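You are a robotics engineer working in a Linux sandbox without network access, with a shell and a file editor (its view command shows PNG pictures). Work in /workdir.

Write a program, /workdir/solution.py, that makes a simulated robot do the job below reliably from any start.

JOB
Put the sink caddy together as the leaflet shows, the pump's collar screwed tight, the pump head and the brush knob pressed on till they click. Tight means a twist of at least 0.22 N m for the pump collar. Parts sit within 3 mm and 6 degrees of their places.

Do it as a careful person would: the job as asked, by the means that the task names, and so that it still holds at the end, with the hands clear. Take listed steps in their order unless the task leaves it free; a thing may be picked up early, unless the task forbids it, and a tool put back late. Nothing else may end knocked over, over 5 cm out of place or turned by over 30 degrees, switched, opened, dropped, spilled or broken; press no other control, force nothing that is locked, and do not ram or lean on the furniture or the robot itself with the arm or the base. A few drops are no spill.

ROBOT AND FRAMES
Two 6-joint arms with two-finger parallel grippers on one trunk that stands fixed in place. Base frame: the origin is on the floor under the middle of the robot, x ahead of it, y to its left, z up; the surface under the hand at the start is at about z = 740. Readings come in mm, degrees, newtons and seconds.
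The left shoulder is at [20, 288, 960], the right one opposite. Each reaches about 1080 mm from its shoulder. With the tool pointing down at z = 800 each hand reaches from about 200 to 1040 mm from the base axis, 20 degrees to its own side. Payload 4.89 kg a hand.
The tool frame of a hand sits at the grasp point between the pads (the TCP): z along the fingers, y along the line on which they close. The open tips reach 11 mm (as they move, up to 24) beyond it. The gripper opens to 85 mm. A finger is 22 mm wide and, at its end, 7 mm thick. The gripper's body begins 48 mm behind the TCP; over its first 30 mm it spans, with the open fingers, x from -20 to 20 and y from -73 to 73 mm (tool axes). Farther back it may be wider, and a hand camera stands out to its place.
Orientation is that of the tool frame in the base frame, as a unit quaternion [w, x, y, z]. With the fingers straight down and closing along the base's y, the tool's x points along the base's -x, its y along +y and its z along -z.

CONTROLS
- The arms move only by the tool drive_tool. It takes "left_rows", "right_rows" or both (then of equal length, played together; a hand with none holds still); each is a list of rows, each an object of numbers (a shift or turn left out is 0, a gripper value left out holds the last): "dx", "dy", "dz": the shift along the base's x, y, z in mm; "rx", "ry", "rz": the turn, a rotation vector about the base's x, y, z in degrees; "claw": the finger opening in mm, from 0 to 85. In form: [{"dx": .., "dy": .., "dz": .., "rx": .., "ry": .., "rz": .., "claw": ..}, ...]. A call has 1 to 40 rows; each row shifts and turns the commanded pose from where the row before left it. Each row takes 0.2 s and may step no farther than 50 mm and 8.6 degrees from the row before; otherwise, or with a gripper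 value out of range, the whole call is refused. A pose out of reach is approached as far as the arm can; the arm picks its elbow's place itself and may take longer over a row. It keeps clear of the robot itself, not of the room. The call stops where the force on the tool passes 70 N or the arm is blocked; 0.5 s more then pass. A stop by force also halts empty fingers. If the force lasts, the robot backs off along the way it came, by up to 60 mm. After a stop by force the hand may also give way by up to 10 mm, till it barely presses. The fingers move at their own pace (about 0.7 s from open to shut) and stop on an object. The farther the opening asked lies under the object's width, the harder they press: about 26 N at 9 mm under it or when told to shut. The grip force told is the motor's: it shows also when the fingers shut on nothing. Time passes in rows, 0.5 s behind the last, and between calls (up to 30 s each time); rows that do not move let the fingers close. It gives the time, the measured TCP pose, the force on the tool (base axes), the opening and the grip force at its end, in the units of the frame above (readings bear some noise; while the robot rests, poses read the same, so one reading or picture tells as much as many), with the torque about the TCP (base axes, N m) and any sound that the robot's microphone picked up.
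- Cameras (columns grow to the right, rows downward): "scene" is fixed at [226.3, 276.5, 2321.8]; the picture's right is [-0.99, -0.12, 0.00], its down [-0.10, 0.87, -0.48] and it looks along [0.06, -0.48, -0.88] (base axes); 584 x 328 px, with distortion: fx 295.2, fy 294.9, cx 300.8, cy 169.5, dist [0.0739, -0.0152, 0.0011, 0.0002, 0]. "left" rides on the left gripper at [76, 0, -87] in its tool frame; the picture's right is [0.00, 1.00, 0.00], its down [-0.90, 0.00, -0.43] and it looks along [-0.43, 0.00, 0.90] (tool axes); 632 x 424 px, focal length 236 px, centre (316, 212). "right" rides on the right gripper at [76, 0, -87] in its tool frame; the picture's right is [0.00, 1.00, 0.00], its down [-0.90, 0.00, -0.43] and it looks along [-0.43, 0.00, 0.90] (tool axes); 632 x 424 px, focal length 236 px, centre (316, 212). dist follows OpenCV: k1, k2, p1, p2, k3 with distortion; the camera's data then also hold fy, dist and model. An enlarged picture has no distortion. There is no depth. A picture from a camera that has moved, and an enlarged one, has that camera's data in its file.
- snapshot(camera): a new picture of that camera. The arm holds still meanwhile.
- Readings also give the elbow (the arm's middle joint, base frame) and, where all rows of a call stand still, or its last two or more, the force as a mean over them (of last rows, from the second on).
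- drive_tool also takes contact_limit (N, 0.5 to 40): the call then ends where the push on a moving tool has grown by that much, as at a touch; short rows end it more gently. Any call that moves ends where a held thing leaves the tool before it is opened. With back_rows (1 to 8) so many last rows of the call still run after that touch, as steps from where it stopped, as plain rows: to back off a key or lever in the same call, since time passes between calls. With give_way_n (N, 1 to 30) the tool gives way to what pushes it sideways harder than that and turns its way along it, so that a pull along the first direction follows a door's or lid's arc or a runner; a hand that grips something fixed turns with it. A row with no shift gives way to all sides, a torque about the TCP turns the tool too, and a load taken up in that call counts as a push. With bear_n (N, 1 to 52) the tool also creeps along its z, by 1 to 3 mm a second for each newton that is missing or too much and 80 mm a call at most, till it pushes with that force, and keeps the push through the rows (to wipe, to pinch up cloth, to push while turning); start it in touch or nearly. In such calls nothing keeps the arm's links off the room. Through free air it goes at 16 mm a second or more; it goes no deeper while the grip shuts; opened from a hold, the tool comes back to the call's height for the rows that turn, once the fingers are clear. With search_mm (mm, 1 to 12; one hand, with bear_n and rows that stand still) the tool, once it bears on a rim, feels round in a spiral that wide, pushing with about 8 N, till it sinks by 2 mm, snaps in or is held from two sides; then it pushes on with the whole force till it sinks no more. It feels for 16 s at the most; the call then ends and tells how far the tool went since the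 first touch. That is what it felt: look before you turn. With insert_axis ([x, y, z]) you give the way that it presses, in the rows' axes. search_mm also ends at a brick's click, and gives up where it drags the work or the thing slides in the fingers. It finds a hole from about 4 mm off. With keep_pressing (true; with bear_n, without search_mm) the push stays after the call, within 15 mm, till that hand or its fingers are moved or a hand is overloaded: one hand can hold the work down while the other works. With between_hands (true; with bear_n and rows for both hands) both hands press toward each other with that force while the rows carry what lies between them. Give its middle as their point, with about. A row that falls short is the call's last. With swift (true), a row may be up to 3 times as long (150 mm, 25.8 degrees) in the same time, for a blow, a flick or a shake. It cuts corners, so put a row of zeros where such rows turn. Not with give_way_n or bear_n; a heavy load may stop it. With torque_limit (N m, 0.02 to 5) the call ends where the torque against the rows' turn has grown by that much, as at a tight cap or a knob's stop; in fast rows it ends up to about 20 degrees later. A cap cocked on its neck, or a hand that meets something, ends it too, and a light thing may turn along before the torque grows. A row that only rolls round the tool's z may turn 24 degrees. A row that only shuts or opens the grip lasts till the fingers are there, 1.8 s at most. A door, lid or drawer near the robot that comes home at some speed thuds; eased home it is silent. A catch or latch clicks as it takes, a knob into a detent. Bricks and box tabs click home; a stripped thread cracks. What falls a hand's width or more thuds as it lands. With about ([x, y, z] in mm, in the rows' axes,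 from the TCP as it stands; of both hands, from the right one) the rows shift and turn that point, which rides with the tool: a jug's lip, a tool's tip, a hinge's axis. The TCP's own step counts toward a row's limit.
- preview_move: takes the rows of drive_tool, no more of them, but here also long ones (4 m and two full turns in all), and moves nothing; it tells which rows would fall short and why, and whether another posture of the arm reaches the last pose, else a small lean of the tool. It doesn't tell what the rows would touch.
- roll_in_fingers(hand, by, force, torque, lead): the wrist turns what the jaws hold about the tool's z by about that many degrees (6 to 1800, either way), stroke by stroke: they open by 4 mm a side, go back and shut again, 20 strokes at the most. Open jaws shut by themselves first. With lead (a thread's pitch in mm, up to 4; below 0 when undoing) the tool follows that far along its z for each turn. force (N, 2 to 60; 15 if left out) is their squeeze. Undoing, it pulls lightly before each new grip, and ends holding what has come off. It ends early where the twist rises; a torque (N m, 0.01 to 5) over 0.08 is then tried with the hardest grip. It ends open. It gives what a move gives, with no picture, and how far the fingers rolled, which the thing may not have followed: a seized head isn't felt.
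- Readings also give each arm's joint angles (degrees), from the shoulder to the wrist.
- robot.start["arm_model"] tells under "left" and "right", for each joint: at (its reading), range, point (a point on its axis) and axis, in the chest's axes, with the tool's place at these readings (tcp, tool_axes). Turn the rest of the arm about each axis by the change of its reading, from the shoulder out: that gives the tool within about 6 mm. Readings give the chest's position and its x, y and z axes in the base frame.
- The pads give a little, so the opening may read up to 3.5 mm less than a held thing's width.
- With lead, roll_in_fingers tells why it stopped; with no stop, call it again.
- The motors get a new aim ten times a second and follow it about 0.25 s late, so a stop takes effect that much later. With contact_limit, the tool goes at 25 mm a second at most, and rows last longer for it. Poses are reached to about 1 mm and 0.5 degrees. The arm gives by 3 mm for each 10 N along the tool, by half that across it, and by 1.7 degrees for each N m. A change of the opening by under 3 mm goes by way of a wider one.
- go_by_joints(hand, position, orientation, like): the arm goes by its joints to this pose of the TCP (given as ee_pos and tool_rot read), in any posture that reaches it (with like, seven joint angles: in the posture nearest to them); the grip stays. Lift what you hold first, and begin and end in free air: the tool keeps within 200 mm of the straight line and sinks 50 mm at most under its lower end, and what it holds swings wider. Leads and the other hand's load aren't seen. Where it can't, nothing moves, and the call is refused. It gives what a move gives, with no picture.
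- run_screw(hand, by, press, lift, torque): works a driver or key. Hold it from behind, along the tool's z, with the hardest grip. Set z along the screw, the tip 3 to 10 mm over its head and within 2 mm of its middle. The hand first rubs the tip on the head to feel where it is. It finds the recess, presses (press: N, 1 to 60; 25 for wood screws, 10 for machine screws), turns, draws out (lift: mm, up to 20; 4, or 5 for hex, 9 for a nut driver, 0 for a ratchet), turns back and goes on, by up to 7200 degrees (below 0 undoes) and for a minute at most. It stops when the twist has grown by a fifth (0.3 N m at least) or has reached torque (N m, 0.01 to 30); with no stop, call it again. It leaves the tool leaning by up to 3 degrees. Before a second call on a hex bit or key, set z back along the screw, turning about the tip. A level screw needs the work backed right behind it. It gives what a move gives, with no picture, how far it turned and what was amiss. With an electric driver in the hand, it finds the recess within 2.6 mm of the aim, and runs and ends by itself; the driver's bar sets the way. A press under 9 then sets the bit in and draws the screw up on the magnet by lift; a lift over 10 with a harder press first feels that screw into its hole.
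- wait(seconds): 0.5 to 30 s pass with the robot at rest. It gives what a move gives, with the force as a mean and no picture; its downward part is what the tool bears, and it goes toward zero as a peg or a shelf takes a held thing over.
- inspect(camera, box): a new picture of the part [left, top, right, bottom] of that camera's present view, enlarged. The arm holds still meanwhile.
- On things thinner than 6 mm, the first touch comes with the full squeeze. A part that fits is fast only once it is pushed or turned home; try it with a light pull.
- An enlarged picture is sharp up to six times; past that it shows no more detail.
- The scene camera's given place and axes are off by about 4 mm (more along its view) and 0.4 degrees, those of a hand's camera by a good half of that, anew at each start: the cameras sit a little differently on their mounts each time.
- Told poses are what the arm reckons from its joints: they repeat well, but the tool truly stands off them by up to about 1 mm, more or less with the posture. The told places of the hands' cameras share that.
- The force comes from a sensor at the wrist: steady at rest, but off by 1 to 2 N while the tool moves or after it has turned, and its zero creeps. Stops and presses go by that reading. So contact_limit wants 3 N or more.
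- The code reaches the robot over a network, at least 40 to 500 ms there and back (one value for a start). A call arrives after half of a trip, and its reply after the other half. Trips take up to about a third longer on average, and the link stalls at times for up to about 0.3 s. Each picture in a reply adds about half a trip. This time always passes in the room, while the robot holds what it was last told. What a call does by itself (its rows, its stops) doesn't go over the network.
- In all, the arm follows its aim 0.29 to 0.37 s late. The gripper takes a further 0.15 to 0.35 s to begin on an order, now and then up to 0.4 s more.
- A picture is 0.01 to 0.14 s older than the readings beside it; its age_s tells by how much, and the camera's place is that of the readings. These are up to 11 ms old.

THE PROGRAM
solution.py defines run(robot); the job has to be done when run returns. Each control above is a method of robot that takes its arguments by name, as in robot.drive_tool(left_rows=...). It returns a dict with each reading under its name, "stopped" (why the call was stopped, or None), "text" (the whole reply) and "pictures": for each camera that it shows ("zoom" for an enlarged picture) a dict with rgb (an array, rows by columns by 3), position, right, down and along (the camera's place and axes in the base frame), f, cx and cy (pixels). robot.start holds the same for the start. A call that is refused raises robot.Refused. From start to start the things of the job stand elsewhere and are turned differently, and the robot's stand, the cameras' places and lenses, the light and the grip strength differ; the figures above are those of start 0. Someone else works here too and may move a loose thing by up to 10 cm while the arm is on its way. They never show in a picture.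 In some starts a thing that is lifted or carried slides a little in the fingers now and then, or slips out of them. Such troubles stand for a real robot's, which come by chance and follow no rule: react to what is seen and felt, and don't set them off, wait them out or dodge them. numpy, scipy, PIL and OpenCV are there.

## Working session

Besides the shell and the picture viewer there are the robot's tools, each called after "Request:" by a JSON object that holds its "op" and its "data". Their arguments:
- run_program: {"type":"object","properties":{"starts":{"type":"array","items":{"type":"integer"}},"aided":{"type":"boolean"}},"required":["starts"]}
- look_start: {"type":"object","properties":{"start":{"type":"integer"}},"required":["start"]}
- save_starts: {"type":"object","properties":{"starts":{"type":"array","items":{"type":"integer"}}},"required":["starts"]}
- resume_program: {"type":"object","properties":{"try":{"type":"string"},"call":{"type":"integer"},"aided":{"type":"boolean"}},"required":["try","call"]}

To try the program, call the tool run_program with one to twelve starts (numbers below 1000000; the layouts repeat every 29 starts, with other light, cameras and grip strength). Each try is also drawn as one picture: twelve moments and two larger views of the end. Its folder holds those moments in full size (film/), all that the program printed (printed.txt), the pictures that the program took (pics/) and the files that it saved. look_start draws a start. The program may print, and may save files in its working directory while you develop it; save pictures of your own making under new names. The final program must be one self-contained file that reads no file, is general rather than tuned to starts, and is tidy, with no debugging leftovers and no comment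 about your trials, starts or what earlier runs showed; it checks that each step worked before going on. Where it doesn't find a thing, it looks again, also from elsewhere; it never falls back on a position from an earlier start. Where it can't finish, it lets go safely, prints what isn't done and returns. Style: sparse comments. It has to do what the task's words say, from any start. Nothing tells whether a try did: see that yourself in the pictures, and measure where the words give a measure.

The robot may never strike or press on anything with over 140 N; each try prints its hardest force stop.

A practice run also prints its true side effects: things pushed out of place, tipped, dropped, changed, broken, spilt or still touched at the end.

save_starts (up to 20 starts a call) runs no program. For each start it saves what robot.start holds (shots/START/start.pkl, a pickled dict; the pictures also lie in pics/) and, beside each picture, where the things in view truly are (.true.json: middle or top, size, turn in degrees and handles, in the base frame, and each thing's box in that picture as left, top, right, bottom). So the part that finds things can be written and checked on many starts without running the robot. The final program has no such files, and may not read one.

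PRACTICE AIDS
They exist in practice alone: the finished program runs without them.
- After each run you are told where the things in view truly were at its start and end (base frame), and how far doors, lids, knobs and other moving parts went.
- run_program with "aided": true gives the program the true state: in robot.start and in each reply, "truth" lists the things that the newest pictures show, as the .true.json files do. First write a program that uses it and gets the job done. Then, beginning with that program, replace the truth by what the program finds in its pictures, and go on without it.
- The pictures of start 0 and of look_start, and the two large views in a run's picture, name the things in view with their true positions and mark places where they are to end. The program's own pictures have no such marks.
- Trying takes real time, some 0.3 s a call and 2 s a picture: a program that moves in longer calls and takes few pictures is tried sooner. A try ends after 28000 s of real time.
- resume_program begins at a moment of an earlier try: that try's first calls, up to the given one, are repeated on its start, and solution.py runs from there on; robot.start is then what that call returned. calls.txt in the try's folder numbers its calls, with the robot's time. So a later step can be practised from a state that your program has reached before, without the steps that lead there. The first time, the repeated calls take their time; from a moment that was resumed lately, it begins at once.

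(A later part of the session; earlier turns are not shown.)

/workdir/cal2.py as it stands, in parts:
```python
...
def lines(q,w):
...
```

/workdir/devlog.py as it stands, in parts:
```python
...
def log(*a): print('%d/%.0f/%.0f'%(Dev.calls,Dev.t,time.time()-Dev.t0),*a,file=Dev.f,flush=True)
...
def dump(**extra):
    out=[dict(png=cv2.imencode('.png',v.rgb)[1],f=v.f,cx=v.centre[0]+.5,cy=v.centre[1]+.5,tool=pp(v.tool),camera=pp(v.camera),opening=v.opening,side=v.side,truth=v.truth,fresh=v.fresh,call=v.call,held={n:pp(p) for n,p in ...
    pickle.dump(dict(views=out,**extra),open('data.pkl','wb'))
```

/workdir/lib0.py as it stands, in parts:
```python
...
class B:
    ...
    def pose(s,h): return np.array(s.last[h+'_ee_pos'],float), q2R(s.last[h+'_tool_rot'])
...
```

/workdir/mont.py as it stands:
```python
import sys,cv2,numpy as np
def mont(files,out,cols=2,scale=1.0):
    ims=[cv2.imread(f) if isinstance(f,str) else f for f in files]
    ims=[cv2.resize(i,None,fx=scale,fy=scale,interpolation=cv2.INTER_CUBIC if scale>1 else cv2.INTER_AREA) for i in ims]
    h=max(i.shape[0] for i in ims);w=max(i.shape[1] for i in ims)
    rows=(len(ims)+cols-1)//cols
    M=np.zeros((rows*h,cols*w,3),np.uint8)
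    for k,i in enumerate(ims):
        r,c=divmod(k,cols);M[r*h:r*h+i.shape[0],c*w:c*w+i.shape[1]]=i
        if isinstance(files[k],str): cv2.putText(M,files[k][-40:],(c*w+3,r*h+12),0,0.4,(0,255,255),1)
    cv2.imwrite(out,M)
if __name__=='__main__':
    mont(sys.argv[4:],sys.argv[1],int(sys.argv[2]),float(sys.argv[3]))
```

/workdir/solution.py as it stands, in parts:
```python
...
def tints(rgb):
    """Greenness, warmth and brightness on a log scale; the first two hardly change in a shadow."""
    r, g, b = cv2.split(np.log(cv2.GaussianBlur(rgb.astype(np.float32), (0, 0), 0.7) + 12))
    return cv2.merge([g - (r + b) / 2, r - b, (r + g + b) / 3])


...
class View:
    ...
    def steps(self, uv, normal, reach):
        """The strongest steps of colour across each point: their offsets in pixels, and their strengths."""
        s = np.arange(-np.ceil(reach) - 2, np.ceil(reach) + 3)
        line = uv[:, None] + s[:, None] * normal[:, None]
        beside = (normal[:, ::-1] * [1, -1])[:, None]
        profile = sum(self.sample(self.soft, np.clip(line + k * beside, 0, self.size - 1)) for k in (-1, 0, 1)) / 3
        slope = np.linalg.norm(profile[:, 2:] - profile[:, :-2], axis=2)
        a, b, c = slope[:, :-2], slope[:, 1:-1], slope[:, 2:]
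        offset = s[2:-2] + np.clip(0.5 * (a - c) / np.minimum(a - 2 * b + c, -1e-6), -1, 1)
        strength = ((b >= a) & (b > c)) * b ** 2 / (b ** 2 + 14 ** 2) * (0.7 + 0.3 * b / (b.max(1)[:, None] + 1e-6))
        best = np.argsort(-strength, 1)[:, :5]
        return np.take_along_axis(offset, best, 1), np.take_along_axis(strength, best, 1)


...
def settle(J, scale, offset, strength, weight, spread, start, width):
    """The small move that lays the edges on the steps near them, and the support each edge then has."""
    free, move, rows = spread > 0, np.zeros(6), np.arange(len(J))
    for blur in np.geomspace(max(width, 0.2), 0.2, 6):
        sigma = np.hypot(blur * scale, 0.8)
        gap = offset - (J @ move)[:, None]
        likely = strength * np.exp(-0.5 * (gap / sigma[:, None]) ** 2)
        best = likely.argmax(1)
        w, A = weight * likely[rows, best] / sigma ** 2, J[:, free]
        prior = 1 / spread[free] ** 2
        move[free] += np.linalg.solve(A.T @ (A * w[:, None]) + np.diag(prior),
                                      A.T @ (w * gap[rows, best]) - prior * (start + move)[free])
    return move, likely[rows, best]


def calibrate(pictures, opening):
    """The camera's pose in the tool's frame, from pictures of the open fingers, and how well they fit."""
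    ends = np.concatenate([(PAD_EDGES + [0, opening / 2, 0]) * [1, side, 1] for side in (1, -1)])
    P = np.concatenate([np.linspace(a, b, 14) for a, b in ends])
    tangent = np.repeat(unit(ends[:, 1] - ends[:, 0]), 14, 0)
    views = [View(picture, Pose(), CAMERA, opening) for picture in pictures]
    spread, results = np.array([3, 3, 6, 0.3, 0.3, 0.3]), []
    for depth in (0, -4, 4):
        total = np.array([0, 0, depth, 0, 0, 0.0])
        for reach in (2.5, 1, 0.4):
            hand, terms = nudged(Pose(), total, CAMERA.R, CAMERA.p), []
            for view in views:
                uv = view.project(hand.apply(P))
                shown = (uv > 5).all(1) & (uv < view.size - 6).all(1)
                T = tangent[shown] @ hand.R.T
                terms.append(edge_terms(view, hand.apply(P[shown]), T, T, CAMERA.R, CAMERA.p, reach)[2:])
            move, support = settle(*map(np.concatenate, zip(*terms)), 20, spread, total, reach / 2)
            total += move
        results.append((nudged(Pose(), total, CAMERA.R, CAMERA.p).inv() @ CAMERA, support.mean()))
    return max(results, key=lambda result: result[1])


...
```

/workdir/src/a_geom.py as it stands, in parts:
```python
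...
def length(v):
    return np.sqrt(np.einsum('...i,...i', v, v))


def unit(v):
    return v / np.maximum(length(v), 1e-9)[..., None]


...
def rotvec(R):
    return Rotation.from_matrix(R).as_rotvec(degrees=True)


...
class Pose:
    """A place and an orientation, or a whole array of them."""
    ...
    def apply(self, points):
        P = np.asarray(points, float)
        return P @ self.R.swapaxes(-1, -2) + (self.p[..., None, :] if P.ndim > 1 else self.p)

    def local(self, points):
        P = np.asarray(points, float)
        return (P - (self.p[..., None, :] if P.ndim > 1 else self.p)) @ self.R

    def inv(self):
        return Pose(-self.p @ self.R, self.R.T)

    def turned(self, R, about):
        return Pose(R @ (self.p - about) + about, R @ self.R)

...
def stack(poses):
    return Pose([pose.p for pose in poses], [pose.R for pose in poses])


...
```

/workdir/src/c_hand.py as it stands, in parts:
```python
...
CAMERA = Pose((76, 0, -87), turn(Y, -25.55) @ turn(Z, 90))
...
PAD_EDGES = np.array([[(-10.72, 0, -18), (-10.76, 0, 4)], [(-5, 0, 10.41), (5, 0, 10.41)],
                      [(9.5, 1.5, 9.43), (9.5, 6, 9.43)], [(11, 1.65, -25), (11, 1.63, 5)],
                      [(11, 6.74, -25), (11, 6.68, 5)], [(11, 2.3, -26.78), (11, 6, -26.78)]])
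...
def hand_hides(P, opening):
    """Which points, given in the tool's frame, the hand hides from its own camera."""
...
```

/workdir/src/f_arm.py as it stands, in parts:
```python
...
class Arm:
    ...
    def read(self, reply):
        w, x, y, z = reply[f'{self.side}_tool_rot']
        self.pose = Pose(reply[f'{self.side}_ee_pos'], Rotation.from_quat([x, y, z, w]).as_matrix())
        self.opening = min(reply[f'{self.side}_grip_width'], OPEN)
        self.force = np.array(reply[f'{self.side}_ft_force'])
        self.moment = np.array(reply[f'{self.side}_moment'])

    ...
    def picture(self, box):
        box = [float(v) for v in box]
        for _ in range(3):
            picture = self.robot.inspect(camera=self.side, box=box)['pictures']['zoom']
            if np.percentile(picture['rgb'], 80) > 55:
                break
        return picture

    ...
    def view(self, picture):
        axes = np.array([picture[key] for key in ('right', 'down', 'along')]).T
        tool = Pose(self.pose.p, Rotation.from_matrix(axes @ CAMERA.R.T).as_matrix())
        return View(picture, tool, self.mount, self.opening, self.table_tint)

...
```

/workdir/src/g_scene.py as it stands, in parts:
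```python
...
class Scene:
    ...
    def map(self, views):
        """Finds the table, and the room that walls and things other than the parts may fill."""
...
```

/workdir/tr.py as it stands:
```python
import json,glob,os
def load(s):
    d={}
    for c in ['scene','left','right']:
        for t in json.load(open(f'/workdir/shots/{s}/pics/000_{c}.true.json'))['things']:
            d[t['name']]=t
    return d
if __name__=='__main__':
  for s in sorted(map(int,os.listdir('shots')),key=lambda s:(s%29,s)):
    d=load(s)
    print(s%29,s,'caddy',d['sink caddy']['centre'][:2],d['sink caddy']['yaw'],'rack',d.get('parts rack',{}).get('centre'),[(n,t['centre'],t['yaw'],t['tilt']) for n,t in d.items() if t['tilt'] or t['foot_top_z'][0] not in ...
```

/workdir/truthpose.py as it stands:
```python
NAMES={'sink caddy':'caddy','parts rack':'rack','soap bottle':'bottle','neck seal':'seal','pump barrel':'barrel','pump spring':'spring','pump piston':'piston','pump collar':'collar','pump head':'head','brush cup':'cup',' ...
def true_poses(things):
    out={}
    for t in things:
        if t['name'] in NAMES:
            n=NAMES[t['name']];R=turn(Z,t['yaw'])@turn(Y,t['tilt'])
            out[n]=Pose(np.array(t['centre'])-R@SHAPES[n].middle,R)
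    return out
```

Request:
{"op": "run_program", "data": {"starts": [87,89,98,99,100,103,108,109,110,112], "aided": true}}

```text
start 87: the program did not end by itself; ended at 147 s after 85 calls; force stops 0; side effects: none; picture: runs/026_start87/film.png
truly, at the start (base frame, mm): sink caddy middle [678.0, -229.0, 756.0], turned -104.0 degrees; drain grid middle [834.0, -409.0, 756.0], turned -70.0 degrees; sponge fin middle [817.0, 21.0, 799.0], turned -81.0 degrees; brush cup middle [875.0, -81.0, 758.0], turned -35.0 degrees; brush head middle [667.0, -421.0, 769.0], turned 61.0 degrees; soap bottle middle [655.0, -28.0, 794.0], turned 28.0 degrees; neck seal middle [953.0, 32.0, 744.0], turned -110.0 degrees; pump barrel middle [884.0, 32.0, 814.0], turned -81.0 degrees; pump spring middle [640.0, 125.0, 757.0], turned -82.0 degrees; pump piston middle [877.0, 175.0, 765.0], turned -44.0 degrees; brush knob middle [923.0, -238.0, 763.0], turned 117.0 degrees; pump collar middle [693.0, 105.0, 754.0], turned -39.0 degrees; pump head middle [784.0, -232.0, 751.0], turned 176.0 degrees; cracked seal middle [700.0, 370.0, 745.0], turned -90.0 degrees
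truly, at the end (base frame, mm): sink caddy middle [678.0, -229.0, 756.0], turned -104.0 degrees; drain grid middle [834.0, -409.0, 756.0], turned -70.0 degrees; sponge fin middle [817.0, 21.0, 799.0], turned -81.0 degrees; brush cup middle [875.0, -81.0, 758.0], turned -35.0 degrees; brush head middle [667.0, -421.0, 769.0], turned 61.0 degrees; soap bottle middle [655.0, -28.0, 794.0], turned 28.0 degrees; neck seal middle [953.0, 32.0, 744.0], turned -110.0 degrees; pump barrel middle [884.0, 32.0, 814.0], turned -81.0 degrees; pump spring middle [640.0, 125.0, 757.0], turned -82.0 degrees; pump piston middle [877.0, 175.0, 765.0], turned -44.0 degrees; brush knob middle [923.0, -238.0, 763.0], turned 117.0 degrees; pump collar middle [693.0, 105.0, 754.0], turned -39.0 degrees; pump head middle [784.0, -232.0, 751.0], turned 176.0 degrees; parts rack middle [850.0, 52.0, 770.0], turned -81.0 degrees; cracked seal middle [700.0, 370.0, 745.0], turned -90.0 degrees; scrap tray middle [860.0, 400.0, 752.0], turned -90.0 degrees

start 89: the program ran to its end; ended at 210 s after 103 calls; force stops 0; side effects: none; picture: runs/026_start89/film.png
truly, at the start (base frame, mm): sink caddy middle [780.0, -40.0, 756.0], turned -90.0 degrees; drain grid middle [843.0, -327.0, 756.0], turned 165.0 degrees; sponge fin middle [901.0, 94.0, 799.0], turned -74.0 degrees; brush cup middle [788.0, -229.0, 758.0], turned -175.0 degrees; brush head middle [952.0, -316.0, 769.0], turned 53.0 degrees; soap bottle middle [728.0, 264.0, 794.0], turned -75.0 degrees; neck seal middle [816.0, 179.0, 744.0], turned 22.0 degrees; pump barrel middle [908.0, 145.0, 772.0], turned 113.0 degrees; pump spring middle [687.0, -59.0, 757.0], turned -37.0 degrees; pump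 piston middle [751.0, 116.0, 765.0], turned 10.0 degrees; brush knob middle [881.0, -122.0, 763.0], turned 39.0 degrees; pump collar middle [653.0, 5.0, 754.0], turned -82.0 degrees; pump head middle [641.0, -180.0, 751.0], turned -107.0 degrees; cracked seal middle [700.0, 470.0, 745.0], turned -90.0 degrees
truly, at the end (base frame, mm): sink caddy middle [780.0, -40.0, 756.0], turned -90.0 degrees; drain grid middle [843.0, -327.0, 756.0], turned 165.0 degrees; sponge fin middle [901.0, 94.0, 799.0], turned -74.0 degrees; brush cup middle [788.0, -229.0, 758.0], turned -175.0 degrees; brush head middle [952.0, -316.0, 769.0], turned 53.0 degrees; soap bottle middle [728.0, 264.0, 794.0], turned -75.0 degrees; neck seal middle [816.0, 179.0, 744.0], turned 22.0 degrees; pump barrel middle [908.0, 145.0, 772.0], turned 113.0 degrees; pump spring middle [687.0, -59.0, 757.0], turned -37.0 degrees; pump piston middle [751.0, 116.0, 765.0], turned 10.0 degrees; brush knob middle [881.0, -122.0, 763.0], turned 39.0 degrees; pump collar middle [653.0, 5.0, 754.0], turned -82.0 degrees; pump head middle [641.0, -180.0, 751.0], turned -107.0 degrees; cracked seal middle [700.0, 470.0, 745.0], turned -90.0 degrees; new seal middle [700.0, 560.0, 745.0], turned -90.0 degrees; scrap tray middle [860.0, 500.0, 752.0], turned -90.0 degrees

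start 98: the program ran to its end; ended at 227 s after 100 calls; force stops 0; side effects: none; picture: runs/026_start98/film.png
truly, at the start (base frame, mm): sink caddy middle [813.0, -79.0, 756.0], turned -102.0 degrees; drain grid middle [642.0, -184.0, 756.0], turned 85.0 degrees; sponge fin middle [857.0, 94.0, 799.0], turned -90.0 degrees; brush cup middle [797.0, -266.0, 758.0], turned -23.0 degrees; brush head middle [967.0, -177.0, 769.0], turned 174.0 degrees; soap bottle middle [954.0, -67.0, 794.0], turned -30.0 degrees; neck seal middle [676.0, 128.0, 744.0], turned -4.0 degrees; pump barrel middle [925.0, 94.0, 814.0], turned -90.0 degrees; pump spring middle [815.0, 186.0, 757.0], turned -118.0 degrees; pump piston middle [637.0, 122.0, 746.0], turned 99.0 degrees; brush knob middle [660.0, -29.0, 763.0], turned -138.0 degrees; pump collar middle [631.0, 187.0, 754.0], turned -130.0 degrees; pump head middle [703.0, 78.0, 751.0], turned -90.0 degrees; cracked seal middle [700.0, 420.0, 745.0], turned -90.0 degrees
truly, at the end (base frame, mm): sink caddy middle [813.0, -79.0, 756.0], turned -102.0 degrees; drain grid middle [642.0, -184.0, 756.0], turned 85.0 degrees; sponge fin middle [857.0, 94.0, 799.0], turned -90.0 degrees; brush cup middle [797.0, -266.0, 758.0], turned -23.0 degrees; brush head middle [967.0, -177.0, 769.0], turned 174.0 degrees; soap bottle middle [954.0, -67.0, 794.0], turned -30.0 degrees; neck seal middle [676.0, 128.0, 744.0], turned -4.0 degrees; pump barrel middle [925.0, 94.0, 814.0], turned -90.0 degrees; pump spring middle [815.0, 186.0, 757.0], turned -118.0 degrees; pump piston middle [637.0, 122.0, 746.0], turned 99.0 degrees; brush knob middle [660.0, -29.0, 763.0], turned -138.0 degrees; pump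 collar middle [631.0, 187.0, 754.0], turned -130.0 degrees; pump head middle [703.0, 78.0, 751.0], turned -90.0 degrees; parts rack middle [895.0, 119.0, 770.0], turned -90.0 degrees; cracked seal middle [700.0, 420.0, 745.0], turned -90.0 degrees; new seal middle [700.0, 510.0, 745.0], turned -90.0 degrees

start 99: the program ran to its end; ended at 192 s after 95 calls; force stops 0; side effects: none; picture: runs/026_start99/film.png
truly, at the start (base frame, mm): sink caddy middle [612.0, 170.0, 756.0], turned 105.0 degrees; drain grid middle [542.0, 9.0, 756.0], turned 119.0 degrees; sponge fin middle [813.0, 227.0, 799.0], turned -139.0 degrees; brush cup middle [570.0, -175.0, 758.0], turned 148.0 degrees; brush head middle [425.0, 35.0, 769.0], turned -20.0 degrees; soap bottle middle [788.0, 87.0, 794.0], turned 179.0 degrees; neck seal middle [812.0, 329.0, 744.0], turned 94.0 degrees; pump barrel middle [887.0, 188.0, 772.0], turned -164.0 degrees; pump spring middle [712.0, 6.0, 757.0], turned -107.0 degrees; pump piston middle [774.0, 293.0, 765.0], turned -95.0 degrees; brush knob middle [461.0, -63.0, 763.0], turned -171.0 degrees; pump collar middle [901.0, 318.0, 754.0], turned -120.0 degrees; pump head middle [1022.0, 130.0, 751.0], turned -124.0 degrees; leaflet middle [870.0, -105.0, 873.0], turned -139.0 degrees; parts rack middle [857.0, 214.0, 770.0], turned -139.0 degrees
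truly, at the end (base frame, mm): sink caddy middle [612.0, 170.0, 756.0], turned 105.0 degrees; drain grid middle [542.0, 9.0, 756.0], turned 119.0 degrees; sponge fin middle [813.0, 227.0, 799.0], turned -139.0 degrees; brush cup middle [570.0, -175.0, 758.0], turned 148.0 degrees; brush head middle [425.0, 35.0, 769.0], turned -20.0 degrees; soap bottle middle [788.0, 87.0, 794.0], turned 179.0 degrees; neck seal middle [812.0, 329.0, 744.0], turned 94.0 degrees; pump barrel middle [887.0, 188.0, 772.0], turned -164.0 degrees; pump spring middle [712.0, 6.0, 757.0], turned -107.0 degrees; pump piston middle [774.0, 293.0, 765.0], turned -95.0 degrees; brush knob middle [461.0, -63.0, 763.0], turned -171.0 degrees; pump collar middle [901.0, 318.0, 754.0], turned -120.0 degrees; pump head middle [1022.0, 130.0, 751.0], turned -124.0 degrees; parts rack middle [857.0, 214.0, 770.0], turned -139.0 degrees; cracked seal middle [969.0, 544.0, 745.0], turned -135.0 degrees; scrap tray middle [1103.0, 453.0, 752.0], turned -135.0 degrees

start 100: the program ran to its end; ended at 188 s after 106 calls; force stops 0; side effects: none; picture: runs/026_start100/film.png
truly, at the start (base frame, mm): sink caddy middle [799.0, -138.0, 756.0], turned -90.0 degrees; drain grid middle [866.0, -360.0, 756.0], turned 117.0 degrees; sponge fin middle [839.0, 71.0, 799.0], turned -85.0 degrees; brush cup middle [922.0, -145.0, 758.0], turned 31.0 degrees; brush head middle [720.0, -313.0, 769.0], turned 20.0 degrees; soap bottle middle [726.0, 251.0, 794.0], turned 23.0 degrees; neck seal middle [758.0, 53.0, 744.0], turned 46.0 degrees; pump barrel middle [952.0, 181.0, 749.0], turned 84.0 degrees; pump spring middle [675.0, 39.0, 757.0], turned -59.0 degrees; pump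 piston middle [657.0, -73.0, 765.0], turned -129.0 degrees; brush knob middle [635.0, -235.0, 763.0], turned 2.0 degrees; pump collar middle [669.0, -162.0, 754.0], turned -95.0 degrees; pump head middle [684.0, 149.0, 751.0], turned 5.0 degrees; cracked seal middle [700.0, 370.0, 745.0], turned -90.0 degrees
truly, at the end (base frame, mm): sink caddy middle [799.0, -138.0, 756.0], turned -90.0 degrees; drain grid middle [866.0, -360.0, 756.0], turned 117.0 degrees; sponge fin middle [839.0, 71.0, 799.0], turned -85.0 degrees; brush cup middle [922.0, -145.0, 758.0], turned 31.0 degrees; brush head middle [720.0, -313.0, 769.0], turned 20.0 degrees; soap bottle middle [726.0, 251.0, 794.0], turned 23.0 degrees; neck seal middle [758.0, 53.0, 744.0], turned 46.0 degrees; pump barrel middle [952.0, 181.0, 749.0], turned 84.0 degrees; pump spring middle [675.0, 39.0, 757.0], turned -59.0 degrees; pump piston middle [657.0, -73.0, 765.0], turned -129.0 degrees; brush knob middle [635.0, -235.0, 763.0], turned 2.0 degrees; pump collar middle [669.0, -162.0, 754.0], turned -95.0 degrees; pump head middle [684.0, 149.0, 751.0], turned 5.0 degrees; cracked seal middle [700.0, 370.0, 745.0], turned -90.0 degrees; scrap tray middle [860.0, 400.0, 752.0], turned -90.0 degrees; new seal middle [700.0, 460.0, 745.0], turned -90.0 degrees

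start 103: the program ran to its end; ended at 197 s after 100 calls; force stops 0; side effects: none; picture: runs/026_start103/film.png
truly, at the start (base frame, mm): sink caddy middle [867.0, -254.0, 756.0], turned -69.0 degrees; drain grid middle [732.0, -255.0, 756.0], turned 85.0 degrees; sponge fin middle [808.0, -38.0, 799.0], turned -84.0 degrees; brush cup middle [685.0, -116.0, 758.0], turned 24.0 degrees; brush head middle [846.0, -437.0, 769.0], turned -22.0 degrees; soap bottle middle [673.0, 120.0, 794.0], turned -113.0 degrees; neck seal middle [947.0, -12.0, 744.0], turned 121.0 degrees; pump barrel middle [875.0, -32.0, 814.0], turned -84.0 degrees; pump spring middle [628.0, 17.0, 757.0], turned 145.0 degrees; pump piston middle [904.0, -99.0, 765.0], turned 74.0 degrees; brush knob middle [917.0, -507.0, 763.0], turned 51.0 degrees; pump collar middle [735.0, -18.0, 754.0], turned -165.0 degrees; pump head middle [810.0, 161.0, 751.0], turned -154.0 degrees; cracked seal middle [700.0, 270.0, 745.0], turned -90.0 degrees; new seal middle [700.0, 360.0, 745.0], turned -90.0 degrees; scrap tray middle [860.0, 300.0, 752.0], turned -90.0 degrees
truly, at the end (base frame, mm): sink caddy middle [867.0, -254.0, 756.0], turned -69.0 degrees; drain grid middle [732.0, -255.0, 756.0], turned 85.0 degrees; sponge fin middle [808.0, -38.0, 799.0], turned -84.0 degrees; brush cup middle [685.0, -116.0, 758.0], turned 24.0 degrees; brush head middle [846.0, -437.0, 769.0], turned -22.0 degrees; soap bottle middle [673.0, 120.0, 794.0], turned -113.0 degrees; pump barrel middle [875.0, -32.0, 814.0], turned -84.0 degrees; pump spring middle [628.0, 17.0, 757.0], turned 145.0 degrees; pump piston middle [904.0, -99.0, 765.0], turned 74.0 degrees; brush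 knob middle [917.0, -507.0, 763.0], turned 51.0 degrees; pump collar middle [735.0, -18.0, 754.0], turned -165.0 degrees; pump head middle [810.0, 161.0, 751.0], turned -154.0 degrees; parts rack middle [843.0, -10.0, 770.0], turned -84.0 degrees; scrap tray middle [860.0, 300.0, 752.0], turned -90.0 degrees; cracked seal middle [700.0, 270.0, 745.0], turned -90.0 degrees; new seal middle [700.0, 360.0, 745.0], turned -90.0 degrees

start 108: the program ran to its end; ended at 200 s after 97 calls; force stops 0; side effects: none; picture: runs/026_start108/film.png
truly, at the start (base frame, mm): sink caddy middle [850.0, -1.0, 756.0], turned 0.0 degrees; drain grid middle [708.0, -127.0, 756.0], turned 55.0 degrees; sponge fin middle [791.0, 140.0, 799.0], turned -75.0 degrees; brush cup middle [643.0, -13.0, 758.0], turned 36.0 degrees; brush head middle [835.0, -159.0, 769.0], turned -153.0 degrees; soap bottle middle [695.0, 228.0, 794.0], turned -81.0 degrees; neck seal middle [942.0, 133.0, 744.0], turned 143.0 degrees; pump barrel middle [856.0, 157.0, 814.0], turned -75.0 degrees; pump spring middle [613.0, 120.0, 757.0], turned 64.0 degrees; pump piston middle [937.0, 144.0, 773.0], turned -16.0 degrees; brush knob middle [714.0, -268.0, 763.0], turned -110.0 degrees; pump collar middle [901.0, 314.0, 754.0], turned 96.0 degrees; pump head middle [688.0, 97.0, 751.0], turned -70.0 degrees; cracked seal middle [700.0, 520.0, 745.0], turned -90.0 degrees; new seal middle [700.0, 610.0, 745.0], turned -90.0 degrees; parts rack middle [821.0, 173.0, 770.0], turned -75.0 degrees
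truly, at the end (base frame, mm): sink caddy middle [850.0, -1.0, 756.0], turned 0.0 degrees; drain grid middle [708.0, -127.0, 756.0], turned 55.0 degrees; sponge fin middle [791.0, 140.0, 799.0], turned -75.0 degrees; brush cup middle [643.0, -13.0, 758.0], turned 36.0 degrees; brush head middle [835.0, -159.0, 769.0], turned -153.0 degrees; soap bottle middle [695.0, 228.0, 794.0], turned -81.0 degrees; neck seal middle [942.0, 133.0, 744.0], turned 143.0 degrees; pump barrel middle [856.0, 157.0, 814.0], turned -75.0 degrees; pump spring middle [613.0, 120.0, 757.0], turned 64.0 degrees; pump piston middle [937.0, 144.0, 773.0], turned -16.0 degrees; brush knob middle [714.0, -268.0, 763.0], turned -110.0 degrees; pump collar middle [901.0, 314.0, 754.0], turned 96.0 degrees; pump head middle [688.0, 97.0, 751.0], turned -70.0 degrees; scrap tray middle [860.0, 550.0, 752.0], turned -90.0 degrees; cracked seal middle [700.0, 520.0, 745.0], turned -90.0 degrees; new seal middle [700.0, 610.0, 745.0], turned -90.0 degrees

start 109: the program ran to its end; ended at 203 s after 99 calls; force stops 0; side effects: none; picture: runs/026_start109/film.png
truly, at the start (base frame, mm): sink caddy middle [743.0, 67.0, 756.0], turned -141.0 degrees; drain grid middle [537.0, 27.0, 756.0], turned 120.0 degrees; sponge fin middle [931.0, 164.0, 799.0], turned -138.0 degrees; brush cup middle [708.0, -226.0, 758.0], turned 145.0 degrees; brush head middle [640.0, -93.0, 769.0], turned -139.0 degrees; soap bottle middle [943.0, 372.0, 794.0], turned -7.0 degrees; neck seal middle [853.0, -40.0, 744.0], turned -4.0 degrees; pump barrel middle [977.0, 113.0, 814.0], turned -138.0 degrees; pump spring middle [966.0, 314.0, 757.0], turned -134.0 degrees; pump piston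 middle [712.0, 261.0, 765.0], turned 94.0 degrees; brush knob middle [604.0, 152.0, 763.0], turned 114.0 degrees; pump collar middle [715.0, 174.0, 754.0], turned 132.0 degrees; pump head middle [931.0, 8.0, 751.0], turned -1.0 degrees
truly, at the end (base frame, mm): sink caddy middle [743.0, 67.0, 756.0], turned -141.0 degrees; drain grid middle [537.0, 27.0, 756.0], turned 120.0 degrees; sponge fin middle [931.0, 164.0, 799.0], turned -138.0 degrees; brush cup middle [708.0, -226.0, 758.0], turned 145.0 degrees; brush head middle [640.0, -93.0, 769.0], turned -139.0 degrees; soap bottle middle [943.0, 372.0, 794.0], turned -7.0 degrees; neck seal middle [853.0, -40.0, 744.0], turned -4.0 degrees; pump barrel middle [977.0, 113.0, 814.0], turned -138.0 degrees; pump spring middle [966.0, 314.0, 757.0], turned -134.0 degrees; pump piston middle [712.0, 261.0, 765.0], turned 94.0 degrees; brush knob middle [604.0, 152.0, 763.0], turned 114.0 degrees; pump collar middle [715.0, 174.0, 754.0], turned 132.0 degrees; pump head middle [931.0, 8.0, 751.0], turned -1.0 degrees; cracked seal middle [1039.0, 474.0, 745.0], turned -135.0 degrees; parts rack middle [975.0, 153.0, 770.0], turned -138.0 degrees; scrap tray middle [1174.0, 382.0, 752.0], turned -135.0 degrees

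start 110: the program did not end by itself; ended at 122 s after 64 calls; force stops 0; side effects: none; picture: runs/026_start110/film.png
truly, at the start (base frame, mm): sink caddy middle [856.0, -212.0, 756.0], turned 6.0 degrees; drain grid middle [726.0, -366.0, 756.0], turned 77.0 degrees; sponge fin middle [840.0, 84.0, 799.0], turned -83.0 degrees; brush cup middle [734.0, -85.0, 758.0], turned -56.0 degrees; brush head middle [667.0, -237.0, 769.0], turned -40.0 degrees; soap bottle middle [742.0, 224.0, 794.0], turned 7.0 degrees; neck seal middle [749.0, 16.0, 744.0], turned -45.0 degrees; pump barrel middle [934.0, 113.0, 773.0], turned 104.0 degrees; pump spring middle [695.0, 58.0, 757.0], turned 22.0 degrees; pump piston middle [809.0, 13.0, 765.0], turned 5.0 degrees; brush knob middle [835.0, -101.0, 763.0], turned 151.0 degrees; pump collar middle [663.0, -3.0, 754.0], turned -101.0 degrees; pump head middle [873.0, 274.0, 751.0], turned 93.0 degrees; cracked seal middle [700.0, 370.0, 745.0], turned -90.0 degrees; new seal middle [700.0, 460.0, 745.0], turned -90.0 degrees
truly, at the end (base frame, mm): sink caddy middle [856.0, -212.0, 756.0], turned 6.0 degrees; drain grid middle [726.0, -366.0, 756.0], turned 77.0 degrees; sponge fin middle [840.0, 84.0, 799.0], turned -83.0 degrees; brush cup middle [734.0, -85.0, 758.0], turned -56.0 degrees; brush head middle [667.0, -237.0, 769.0], turned -40.0 degrees; soap bottle middle [742.0, 224.0, 794.0], turned 7.0 degrees; neck seal middle [749.0, 16.0, 744.0], turned -45.0 degrees; pump barrel middle [934.0, 113.0, 773.0], turned 104.0 degrees; pump spring middle [695.0, 58.0, 757.0], turned 22.0 degrees; pump piston middle [809.0, 13.0, 765.0], turned 5.0 degrees; brush knob middle [835.0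, -101.0, 763.0], turned 151.0 degrees; pump collar middle [663.0, -3.0, 754.0], turned -101.0 degrees; pump head middle [873.0, 274.0, 751.0], turned 93.0 degrees; parts rack middle [875.0, 114.0, 770.0], turned -83.0 degrees; cracked seal middle [700.0, 370.0, 745.0], turned -90.0 degrees; scrap tray middle [860.0, 400.0, 752.0], turned -90.0 degrees

start 112: the program did not end by itself; ended at 144 s after 74 calls; force stops 0; side effects: none; picture: runs/026_start112/film.png
truly, at the start (base frame, mm): sink caddy middle [760.0, -70.0, 756.0], turned -93.0 degrees; drain grid middle [634.0, -53.0, 756.0], turned 176.0 degrees; sponge fin middle [742.0, 171.0, 799.0], turned -106.0 degrees; brush cup middle [912.0, -308.0, 758.0], turned -112.0 degrees; brush head middle [856.0, -40.0, 769.0], turned 152.0 degrees; soap bottle middle [658.0, 315.0, 794.0], turned -112.0 degrees; neck seal middle [894.0, 44.0, 744.0], turned 119.0 degrees; pump barrel middle [792.0, 196.0, 772.0], turned 179.0 degrees; pump spring middle [876.0, -99.0, 757.0], turned 63.0 degrees; pump piston middle [675.0, 61.0, 765.0], turned 81.0 degrees; brush knob middle [909.0, -196.0, 763.0], turned -67.0 degrees; pump collar middle [822.0, 296.0, 754.0], turned 58.0 degrees; pump head middle [648.0, 179.0, 751.0], turned 78.0 degrees; parts rack middle [785.0, 184.0, 770.0], turned -106.0 degrees; cracked seal middle [700.0, 470.0, 745.0], turned -90.0 degrees; new seal middle [700.0, 560.0, 745.0], turned -90.0 degrees
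truly, at the end (base frame, mm): sink caddy middle [760.0, -70.0, 756.0], turned -93.0 degrees; drain grid middle [634.0, -53.0, 756.0], turned 176.0 degrees; sponge fin middle [742.0, 171.0, 799.0], turned -106.0 degrees; brush cup middle [912.0, -308.0, 758.0], turned -112.0 degrees; brush head middle [856.0, -40.0, 769.0], turned 152.0 degrees; soap bottle middle [658.0, 315.0, 794.0], turned -112.0 degrees; neck seal middle [894.0, 44.0, 744.0], turned 119.0 degrees; pump barrel middle [792.0, 196.0, 772.0], turned 179.0 degrees; pump piston middle [675.0, 61.0, 765.0], turned 81.0 degrees; brush knob middle [909.0, -196.0, 763.0], turned -67.0 degrees; pump collar middle [822.0, 296.0, 754.0], turned 58.0 degrees; pump head middle [648.0, 179.0, 751.0], turned 78.0 degrees; parts rack middle [785.0, 184.0, 770.0], turned -106.0 degrees; cracked seal middle [700.0, 470.0, 745.0], turned -90.0 degrees; scrap tray middle [860.0, 500.0, 752.0], turned -90.0 degrees
```

```bash
cd /workdir; for s in 87 110 112; do tail -4 runs/026_start$s/printed.txt; tail -2 runs/026_start$s/log.txt; done; grep -H -E "survey|trouble|MOVED|!" runs/026*/log.txt | cut -c1-190
```

```text
80/126/217 bottle [625.6  22.  908.5] [ 0.3  0.2 -0.9]
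85/146/256 fin [832.7  78.3 896.6] [ 0.3  0.  -1. ]
62/117/125 cup [758.6 -14.6 896.3] [ 0.4 -0.2 -0.9]
64/121/131 collar [691.2  65.4 883.3] [ 0.4 -0.2 -0.9]
70/136/166 seal [877.   26.5 895.8] [ 0.3  0.2 -0.9]
72/140/170 piston [739.9  27.  880.3] [ 0.3  0.2 -0.9]
runs/026_start100/log.txt:48/61/77 survey 24 [(0.45, array([ 78.3,   4.1, -87.2])), (0.89, array([ 76.3,  -1.5, -88.2]))]
runs/026_start103/log.txt:42/63/99 survey 24 [(0.93, array([ 75.6,   1. , -88. ])), (0.96, array([ 73.8,  -0.9, -87.1]))]
runs/026_start108/log.txt:39/65/70 survey 21 [(0.9, array([ 75.3,  -0.5, -86.7])), (0.9, array([ 77.4,  -1. , -90.1]))]
runs/026_start109/log.txt:40/61/68 survey 22 [(0.9, array([ 80.5,  -0.6, -91.9])), (0.89, array([ 77.7,   1. , -87.2]))]
runs/026_start110/log.txt:42/74/78 survey 24 [(0.93, array([ 77.2,   0.9, -92.2])), (0.89, array([ 73.8,  -0.3, -87.2]))]
runs/026_start112/log.txt:39/62/66 survey 21 [(0.94, array([ 72.7,   0.3, -84.9])), (0.91, array([ 76.9,  -1.5, -89.6]))]
runs/026_start87/log.txt:52/61/76 survey 24 [(0.74, array([ 72.5,  -0.6, -84.7])), (0.96, array([ 73.9,   1.3, -86.6]))]
runs/026_start89/log.txt:45/70/103 survey 21 [(0.92, array([ 74.7,  -0.7, -89.3])), (0.51, array([ 70.2,  -1.4, -85.7]))]
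runs/026_start98/log.txt:42/71/78 survey 24 [(0.9, array([ 73.9,  -0.3, -84.6])), (0.94, array([ 75.8,   2.1, -90.2]))]
runs/026_start99/log.txt:37/61/66 survey 20 [(0.93, array([ 77.8,   0.1, -88.9])), (0.83, array([ 77.1,  -0.1, -89.5]))]
```

```bash
cd /workdir && ls runs/026_start110 runs/026_start108; tail -3 runs/026_start110/calls.txt | cut -c1-300; cat runs/026_start110/*.txt | grep -i -E "error|kill|memory" | head; du -sh runs; df -h . | tail -1; free -m; dmesg 2>/dev/null | tail -3
```

```text
runs/026_start108:
calls.txt
data.pkl
film
film.png
log.txt
pics
printed.txt
solution.py

runs/026_start110:
calls.txt
film
film.png
log.txt
pics
printed.txt
solution.py
62 117.6 s inspect
63 121.2 s drive_tool
64 121.5 s inspect
859M	runs
/dev/vda        252G  2.5G   79G   4% /
               total        used        free      shared  buff/cache   available
Mem:            3984         349        3487          13         369        3635
Swap:              0           0           0
```

```bash
cd /workdir && ls runs/026_start100/pics | head -8; cat > t10.py <<'E'
exec(open('dev.py').read())
def calpics(d):
    out=[]
    for f in sorted(glob.glob(d+'/pics/*.json')):
        if 'true' in f: continue
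        j=json.load(open(f))
        if os.path.exists(f[:-5]+'.png'): out.append((f[:-5]+'.png',j))
    return out
if __name__=='__main__':
  ims=[]
  for s,sl in((100,slice(0,6)),(89,slice(-4,None)),(87,slice(0,2))):
    P=[(f,j) for f,j in calpics(f'runs/026_start{s}')]
    if s==100: print(P[3][1])
    f0=[j['f'] for f,j in P if j['f']>500][0]
    ims+=[f for f,j in P[:45] if abs(j['f']-f0)<60][sl]
  mont(ims,'view/a.png',4,.6)
E
python t10.py
```

```text
000_left.json
000_left.png
000_right.json
000_right.png
000_scene.json
000_scene.png
004_zoom.json
004_zoom.png
{'position': [393.7, 130.2, 1108.3], 'right': [-0.0009, 1.0, 0.0015], 'down': [0.7626, -0.0003, 0.6468], 'along': [0.6468, 0.0018, -0.7626], 'f': 842.2, 'cx': -32.2, 'cy': -22.9, 'age_s': 0.13}
```

View /workdir/view/a.png

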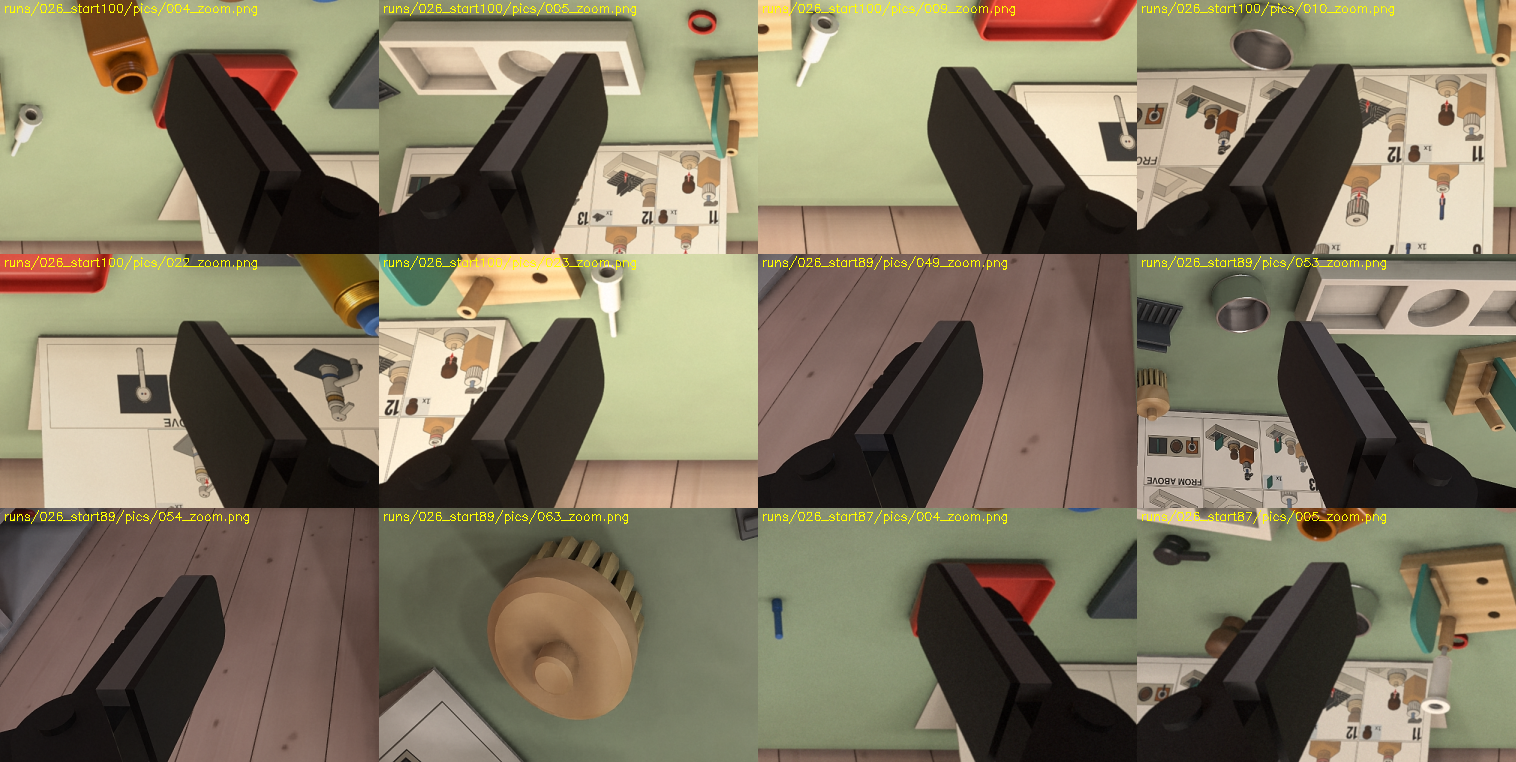

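```bash
cd /workdir && cat > src/d_view.py <<'E'


# ---------------------------------------------------------------- pictures

# Ranges of greenness, warmth and brightness, counted from those of the table.
COLOURS = {'table': ((-0.05, 0.06), (-0.14, 0.17), (-1.3, 0.6))}


def tints(rgb):
    """Greenness, warmth and brightness on a log scale; the first two hardly change in a shadow."""
    return np.log(rgb + 12) @ np.float32([[-1 / 2, 1, 1 / 3], [1, 0, 1 / 3], [-1 / 2, -1, 1 / 3]])


def sample(image, uv, border=cv2.BORDER_CONSTANT):
    flat = uv.reshape(-1, 2).astype(np.float32)
    grid = np.pad(flat, ((0, -len(flat) % 512 or 512), (0, 0))).reshape(-1, 512, 2)
    values = cv2.remap(image, grid, None, cv2.INTER_LINEAR, borderMode=border)
    return values.reshape(-1, *image.shape[2:])[:len(flat)].reshape(uv.shape[:-1] + image.shape[2:])


def contrast(a, b):
    return 24 * length(np.sqrt(a + 20) - np.sqrt(b + 20))


class View:
    def __init__(self, picture, tool, mount, opening, usual_tint=None):
        self.image = cv2.GaussianBlur(np.ascontiguousarray(picture['rgb'], np.uint16) * 256, (0, 0), 0.8)
        self.f, self.centre = picture['f'], np.array([picture['cx'], picture['cy']]) - 0.5
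        self.size = np.array(self.image.shape[1::-1])
        self.tool, self.camera, self.opening, self.held = tool, tool @ mount, opening, {}
        tint = tints(self.rgb(self.pixels(6)))
        green = (abs(tint[..., 0] - 0.14) < 0.07) & (abs(tint[..., 1] - 0.12) < 0.3) & (tint[..., 2] > 4.2)
        self.table_tint = np.median(tint[green], 0) if green.mean() > 0.06 else None
        self.reference = np.float32(next(t for t in (self.table_tint, usual_tint, (0.12, 0.13, 5)) if t is not None))

    def pixels(self, step):
        return np.stack(np.meshgrid(*(np.arange(0.0, n, step) for n in self.size)), -1)

    def project(self, P):
        q = self.camera.local(P)
        return q[..., :2] / np.maximum(q[..., 2:], 1) * self.f + self.centre

    def shows(self, P):
        uv = self.project(P)
        shown = (uv > 3).all(1) & (uv < self.size - 4).all(1)
        shown[shown] = ~hand_hides(self.tool.local(P[shown]), self.opening)
        return shown

    def unhidden(self, step):
        """For every so many pixels, whether they see past the hand."""
        uv = self.pixels(step)
        rays = np.c_[(uv.reshape(-1, 2) - self.centre) / self.f, np.ones(uv.size // 2)]
        return np.float32(self.shows(self.camera.apply(500 * rays)).reshape(uv.shape[:2]))

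    def rgb(self, uv):
        return sample(self.image, uv, cv2.BORDER_REPLICATE) / np.float32(256)

    def likeness(self, name, rgb):
        """How well colours fit that of the named thing, from 0 to 1."""
        tint, (low, high) = tints(rgb) - self.reference, np.float32(COLOURS[name]).T
        inside = np.minimum(tint - low, high - tint) / np.float32([0.025, 0.1, 0.2])
        return np.clip(np.minimum(np.minimum(inside[..., 0], inside[..., 1]), inside[..., 2]) + 0.5, 0, 1)

    def steps(self, uv, normal, reach):
        """The strongest steps of colour across each point: their offsets in pixels, and their strengths."""
        s = np.arange(-np.ceil(reach) - 2, np.ceil(reach) + 3)
        line = uv[:, None] + s[:, None] * normal[:, None]
        beside = (normal[:, ::-1] * [1, -1])[:, None]
        profile = sum(self.rgb(line + k * beside) for k in (-1, 0, 1)) / 3
        slope = contrast(profile[:, 2:], profile[:, :-2])
        a, b, c = slope[:, :-2], slope[:, 1:-1], slope[:, 2:]
        offset = s[2:-2] + np.clip(0.5 * (a - c) / np.minimum(a - 2 * b + c, -1e-6), -1, 1)
        strength = ((b >= a) & (b > c)) * b ** 2 / (b ** 2 + 10 ** 2) * (0.7 + 0.3 * b / (b.max(1)[:, None] + 1e-6))
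        best = np.argsort(-strength, 1)[:, :5]
        return np.take_along_axis(offset, best, 1), np.take_along_axis(strength, best, 1)


class Edges:
    """Model edges in a picture: their places, outward normals, and pixels moved across per mm of shift."""

    def __init__(self, view, P, tangent, outward):
        self.view, self.P, self.uv = view, P, view.project(P)
        flow = (view.project(P + 0.1 * np.eye(3)[:, None]) - self.uv).transpose(1, 2, 0) / 0.1
        normal = unit(np.einsum('nij,nj->ni', flow, tangent))[:, ::-1] * [1, -1]
        pull = np.einsum('ni,nij->nj', normal, flow)
        sign = np.where((pull * outward).sum(1) < 0, -1, 1)[:, None]
        self.normal, self.pull, self.scale = normal * sign, pull * sign, length(pull)

    def sides(self, shifts, gap):
        """The colours just inside and just outside the edges, for each of many shifts."""
        uv, across = self.view.project(self.P + shifts[:, None]), self.normal * np.hypot(gap * self.scale, 1)[:, None]
        return self.view.rgb(uv - across), self.view.rgb(uv + across)

    def terms(self, frame, about, reach):
        J = np.c_[self.pull @ frame, np.radians(np.cross(self.P - about, self.pull)) @ frame]
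        return J, self.scale, *self.view.steps(self.uv, self.normal, reach * np.median(self.scale) + 2)


def nudged(pose, move, frame, about):
    R = Rotation.from_rotvec(frame @ move[3:], degrees=True).as_matrix()
    return pose.turned(R, about) + frame @ move[:3]


def lattice(*axes):
    return np.stack(np.meshgrid(*axes, indexing='ij'), -1).reshape(-1, len(axes))


def settle(J, scale, offset, strength, weight, spread, start, width):
    """The small move that lays the edges on the steps near them, and the support each edge then has."""
    free, move, rows = spread > 0, np.zeros(6), np.arange(len(J))
    for blur in np.geomspace(max(width, 0.2), 0.2, 6):
        sigma = np.hypot(blur * scale, 0.8)
        gap = offset - (J @ move)[:, None]
        likely = strength * np.exp(-0.5 * (gap / sigma[:, None]) ** 2)
        best = likely.argmax(1)
        w, A = weight * likely[rows, best] / sigma ** 2, J[:, free]
        prior = 1 / spread[free] ** 2
        move[free] += np.linalg.solve(A.T @ (A * w[:, None]) + np.diag(prior),
                                      A.T @ (w * gap[rows, best]) - prior * (start + move)[free])
    return move, likely[rows, best]


def calibrate(pictures, opening):
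    """The camera's pose in the tool's frame, from pictures of the open fingers, and how well they fit."""
    ends = [(PAD_EDGES + [0, opening / 2, 0]) * [1, side, 1] for side in (1, -1)]
    fingers = [(View(picture, Pose(), CAMERA, opening), np.concatenate([np.linspace(a, b, 14) for a, b in lines]),
                np.repeat(unit(lines[:, 1] - lines[:, 0]), 14, 0)) for picture, lines in zip(pictures, ends)]
    spread, sideways, results = np.array([3, 3, 6, 0.3, 0.3, 0.3]), np.arange(-10, 10.1, 0.8), []
    for depth in range(-12, 13, 4):
        shifts = lattice(sideways, sideways, depth)
        steps = [contrast(*Edges(view, P, T, T).sides(shifts @ CAMERA.R.T, 0.7)) for view, P, T in fingers]
        total = np.r_[shifts[sum((step / (step + 30)).mean(1) for step in steps).argmax()], 0, 0, 0]
        for reach in (2, 1, 0.4):
            hand = nudged(Pose(), total, CAMERA.R, CAMERA.p)
            terms = [Edges(view, hand.apply(P), T, T).terms(CAMERA.R, CAMERA.p, reach) for view, P, T in fingers]
            move, support = settle(*map(np.concatenate, zip(*terms)), 20, spread, total, reach / 2)
            total += move
        results.append((nudged(Pose(), total, CAMERA.R, CAMERA.p).inv() @ CAMERA, support.mean()))
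    return max(results, key=lambda result: result[1])
E
cat > t11.py <<'E'
__name__='x'
exec(open('t10.py').read())
out={}
for d in sorted(glob.glob('runs/02[56]*')):
    P=calpics(d); f0=[j['f'] for f,j in P if j['f']>500][0]
    C=[]; 
    for (f,j),(g,k) in zip(P,P[1:]):
        if 700<j['f']<1000 and 700<k['f']<1000 and j['position']==k['position'] and j['cx']<100: C.append([dict(x,rgb=cv2.imread(y)[...,::-1]) for y,x in((f,j),(g,k))])
    for c in C:
        t=time.time(); m,s=calibrate(c,85); side='left' if c[0]['position'][1]>0 else 'right'
        print(d[5:],side[0],m.p,rotvec(CAMERA.R.T@m.R),round(s,2),round(time.time()-t,1))
        if s>out.get((d,side),(0,))[0]: out[d,side]=(s,np.array(m.p),np.array(m.R))
pickle.dump(out,open('mounts.pkl','wb'))
E
python t11.py
```

```text
025_start93 r [ 77.18   1.48 -86.35] [-0.03 -0.13 -0.22] 0.85 0.2
025_start96 l [ 75.63   0.58 -89.25] [0.27 0.07 0.31] 0.93 0.1
025_start96 r [ 72.29  -2.02 -83.94] [ 0.32 -0.15  0.03] 0.91 0.2
026_start100 l [ 72.13  -1.99 -86.48] [-0.04  0.08 -0.06] 0.92 0.2
026_start100 l [ 72.05  -1.88 -86.58] [ 0.05  0.02 -0.06] 0.94 0.1
026_start100 l [ 71.99  -2.07 -86.6 ] [ 0.08  0.1  -0.09] 0.97 0.1
026_start100 l [ 71.91  -1.88 -86.68] [ 0.15  0.03 -0.05] 0.94 0.1
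026_start100 r [ 76.23  -1.45 -88.17] [ 0.34  0.05 -0.19] 0.92 0.1
026_start103 l [ 75.54   1.04 -87.98] [0.15 0.03 0.28] 0.95 0.1
026_start103 r [ 73.75  -0.87 -87.12] [0.22 0.34 0.12] 0.98 0.1
026_start109 l [ 80.38  -0.62 -91.91] [ 0.47 -0.1  -0.03] 0.93 0.1
026_start109 r [ 77.61   1.05 -87.19] [ 0.04 -0.07  0.2 ] 0.92 0.1
026_start110 l [ 77.14   0.89 -92.19] [ 0.11 -0.05 -0.21] 0.95 0.1
026_start110 r [ 73.82  -0.32 -87.16] [0.19 0.04 0.03] 0.92 0.1
026_start87 l [ 71.69  -0.46 -85.63] [ 0.12  0.13 -0.22] 0.94 0.1
026_start87 l [ 71.67  -0.6  -85.61] [ 0.13  0.19 -0.23] 0.91 0.1
026_start87 r [ 73.74   1.53 -86.69] [0.04 0.04 0.18] 0.95 0.1
026_start87 r [ 73.83   1.3  -86.64] [-0.02  0.14  0.13] 0.98 0.1
026_start89 r [ 75.22   3.48 -86.16] [ 0.2  -0.14 -0.04] 0.98 0.1
026_start89 r [ 75.19   3.36 -86.18] [ 0.24 -0.1  -0.07] 0.97 0.1
026_start98 l [ 73.86  -0.3  -84.65] [ 0.34 -0.06 -0.1 ] 0.93 0.1
026_start98 r [ 75.74   2.07 -90.16] [ 0.11  0.06 -0.08] 0.97 0.1
026_start99 r [ 77.06  -0.03 -89.47] [ 0.07 -0.2   0.2 ] 0.87 0.1
```

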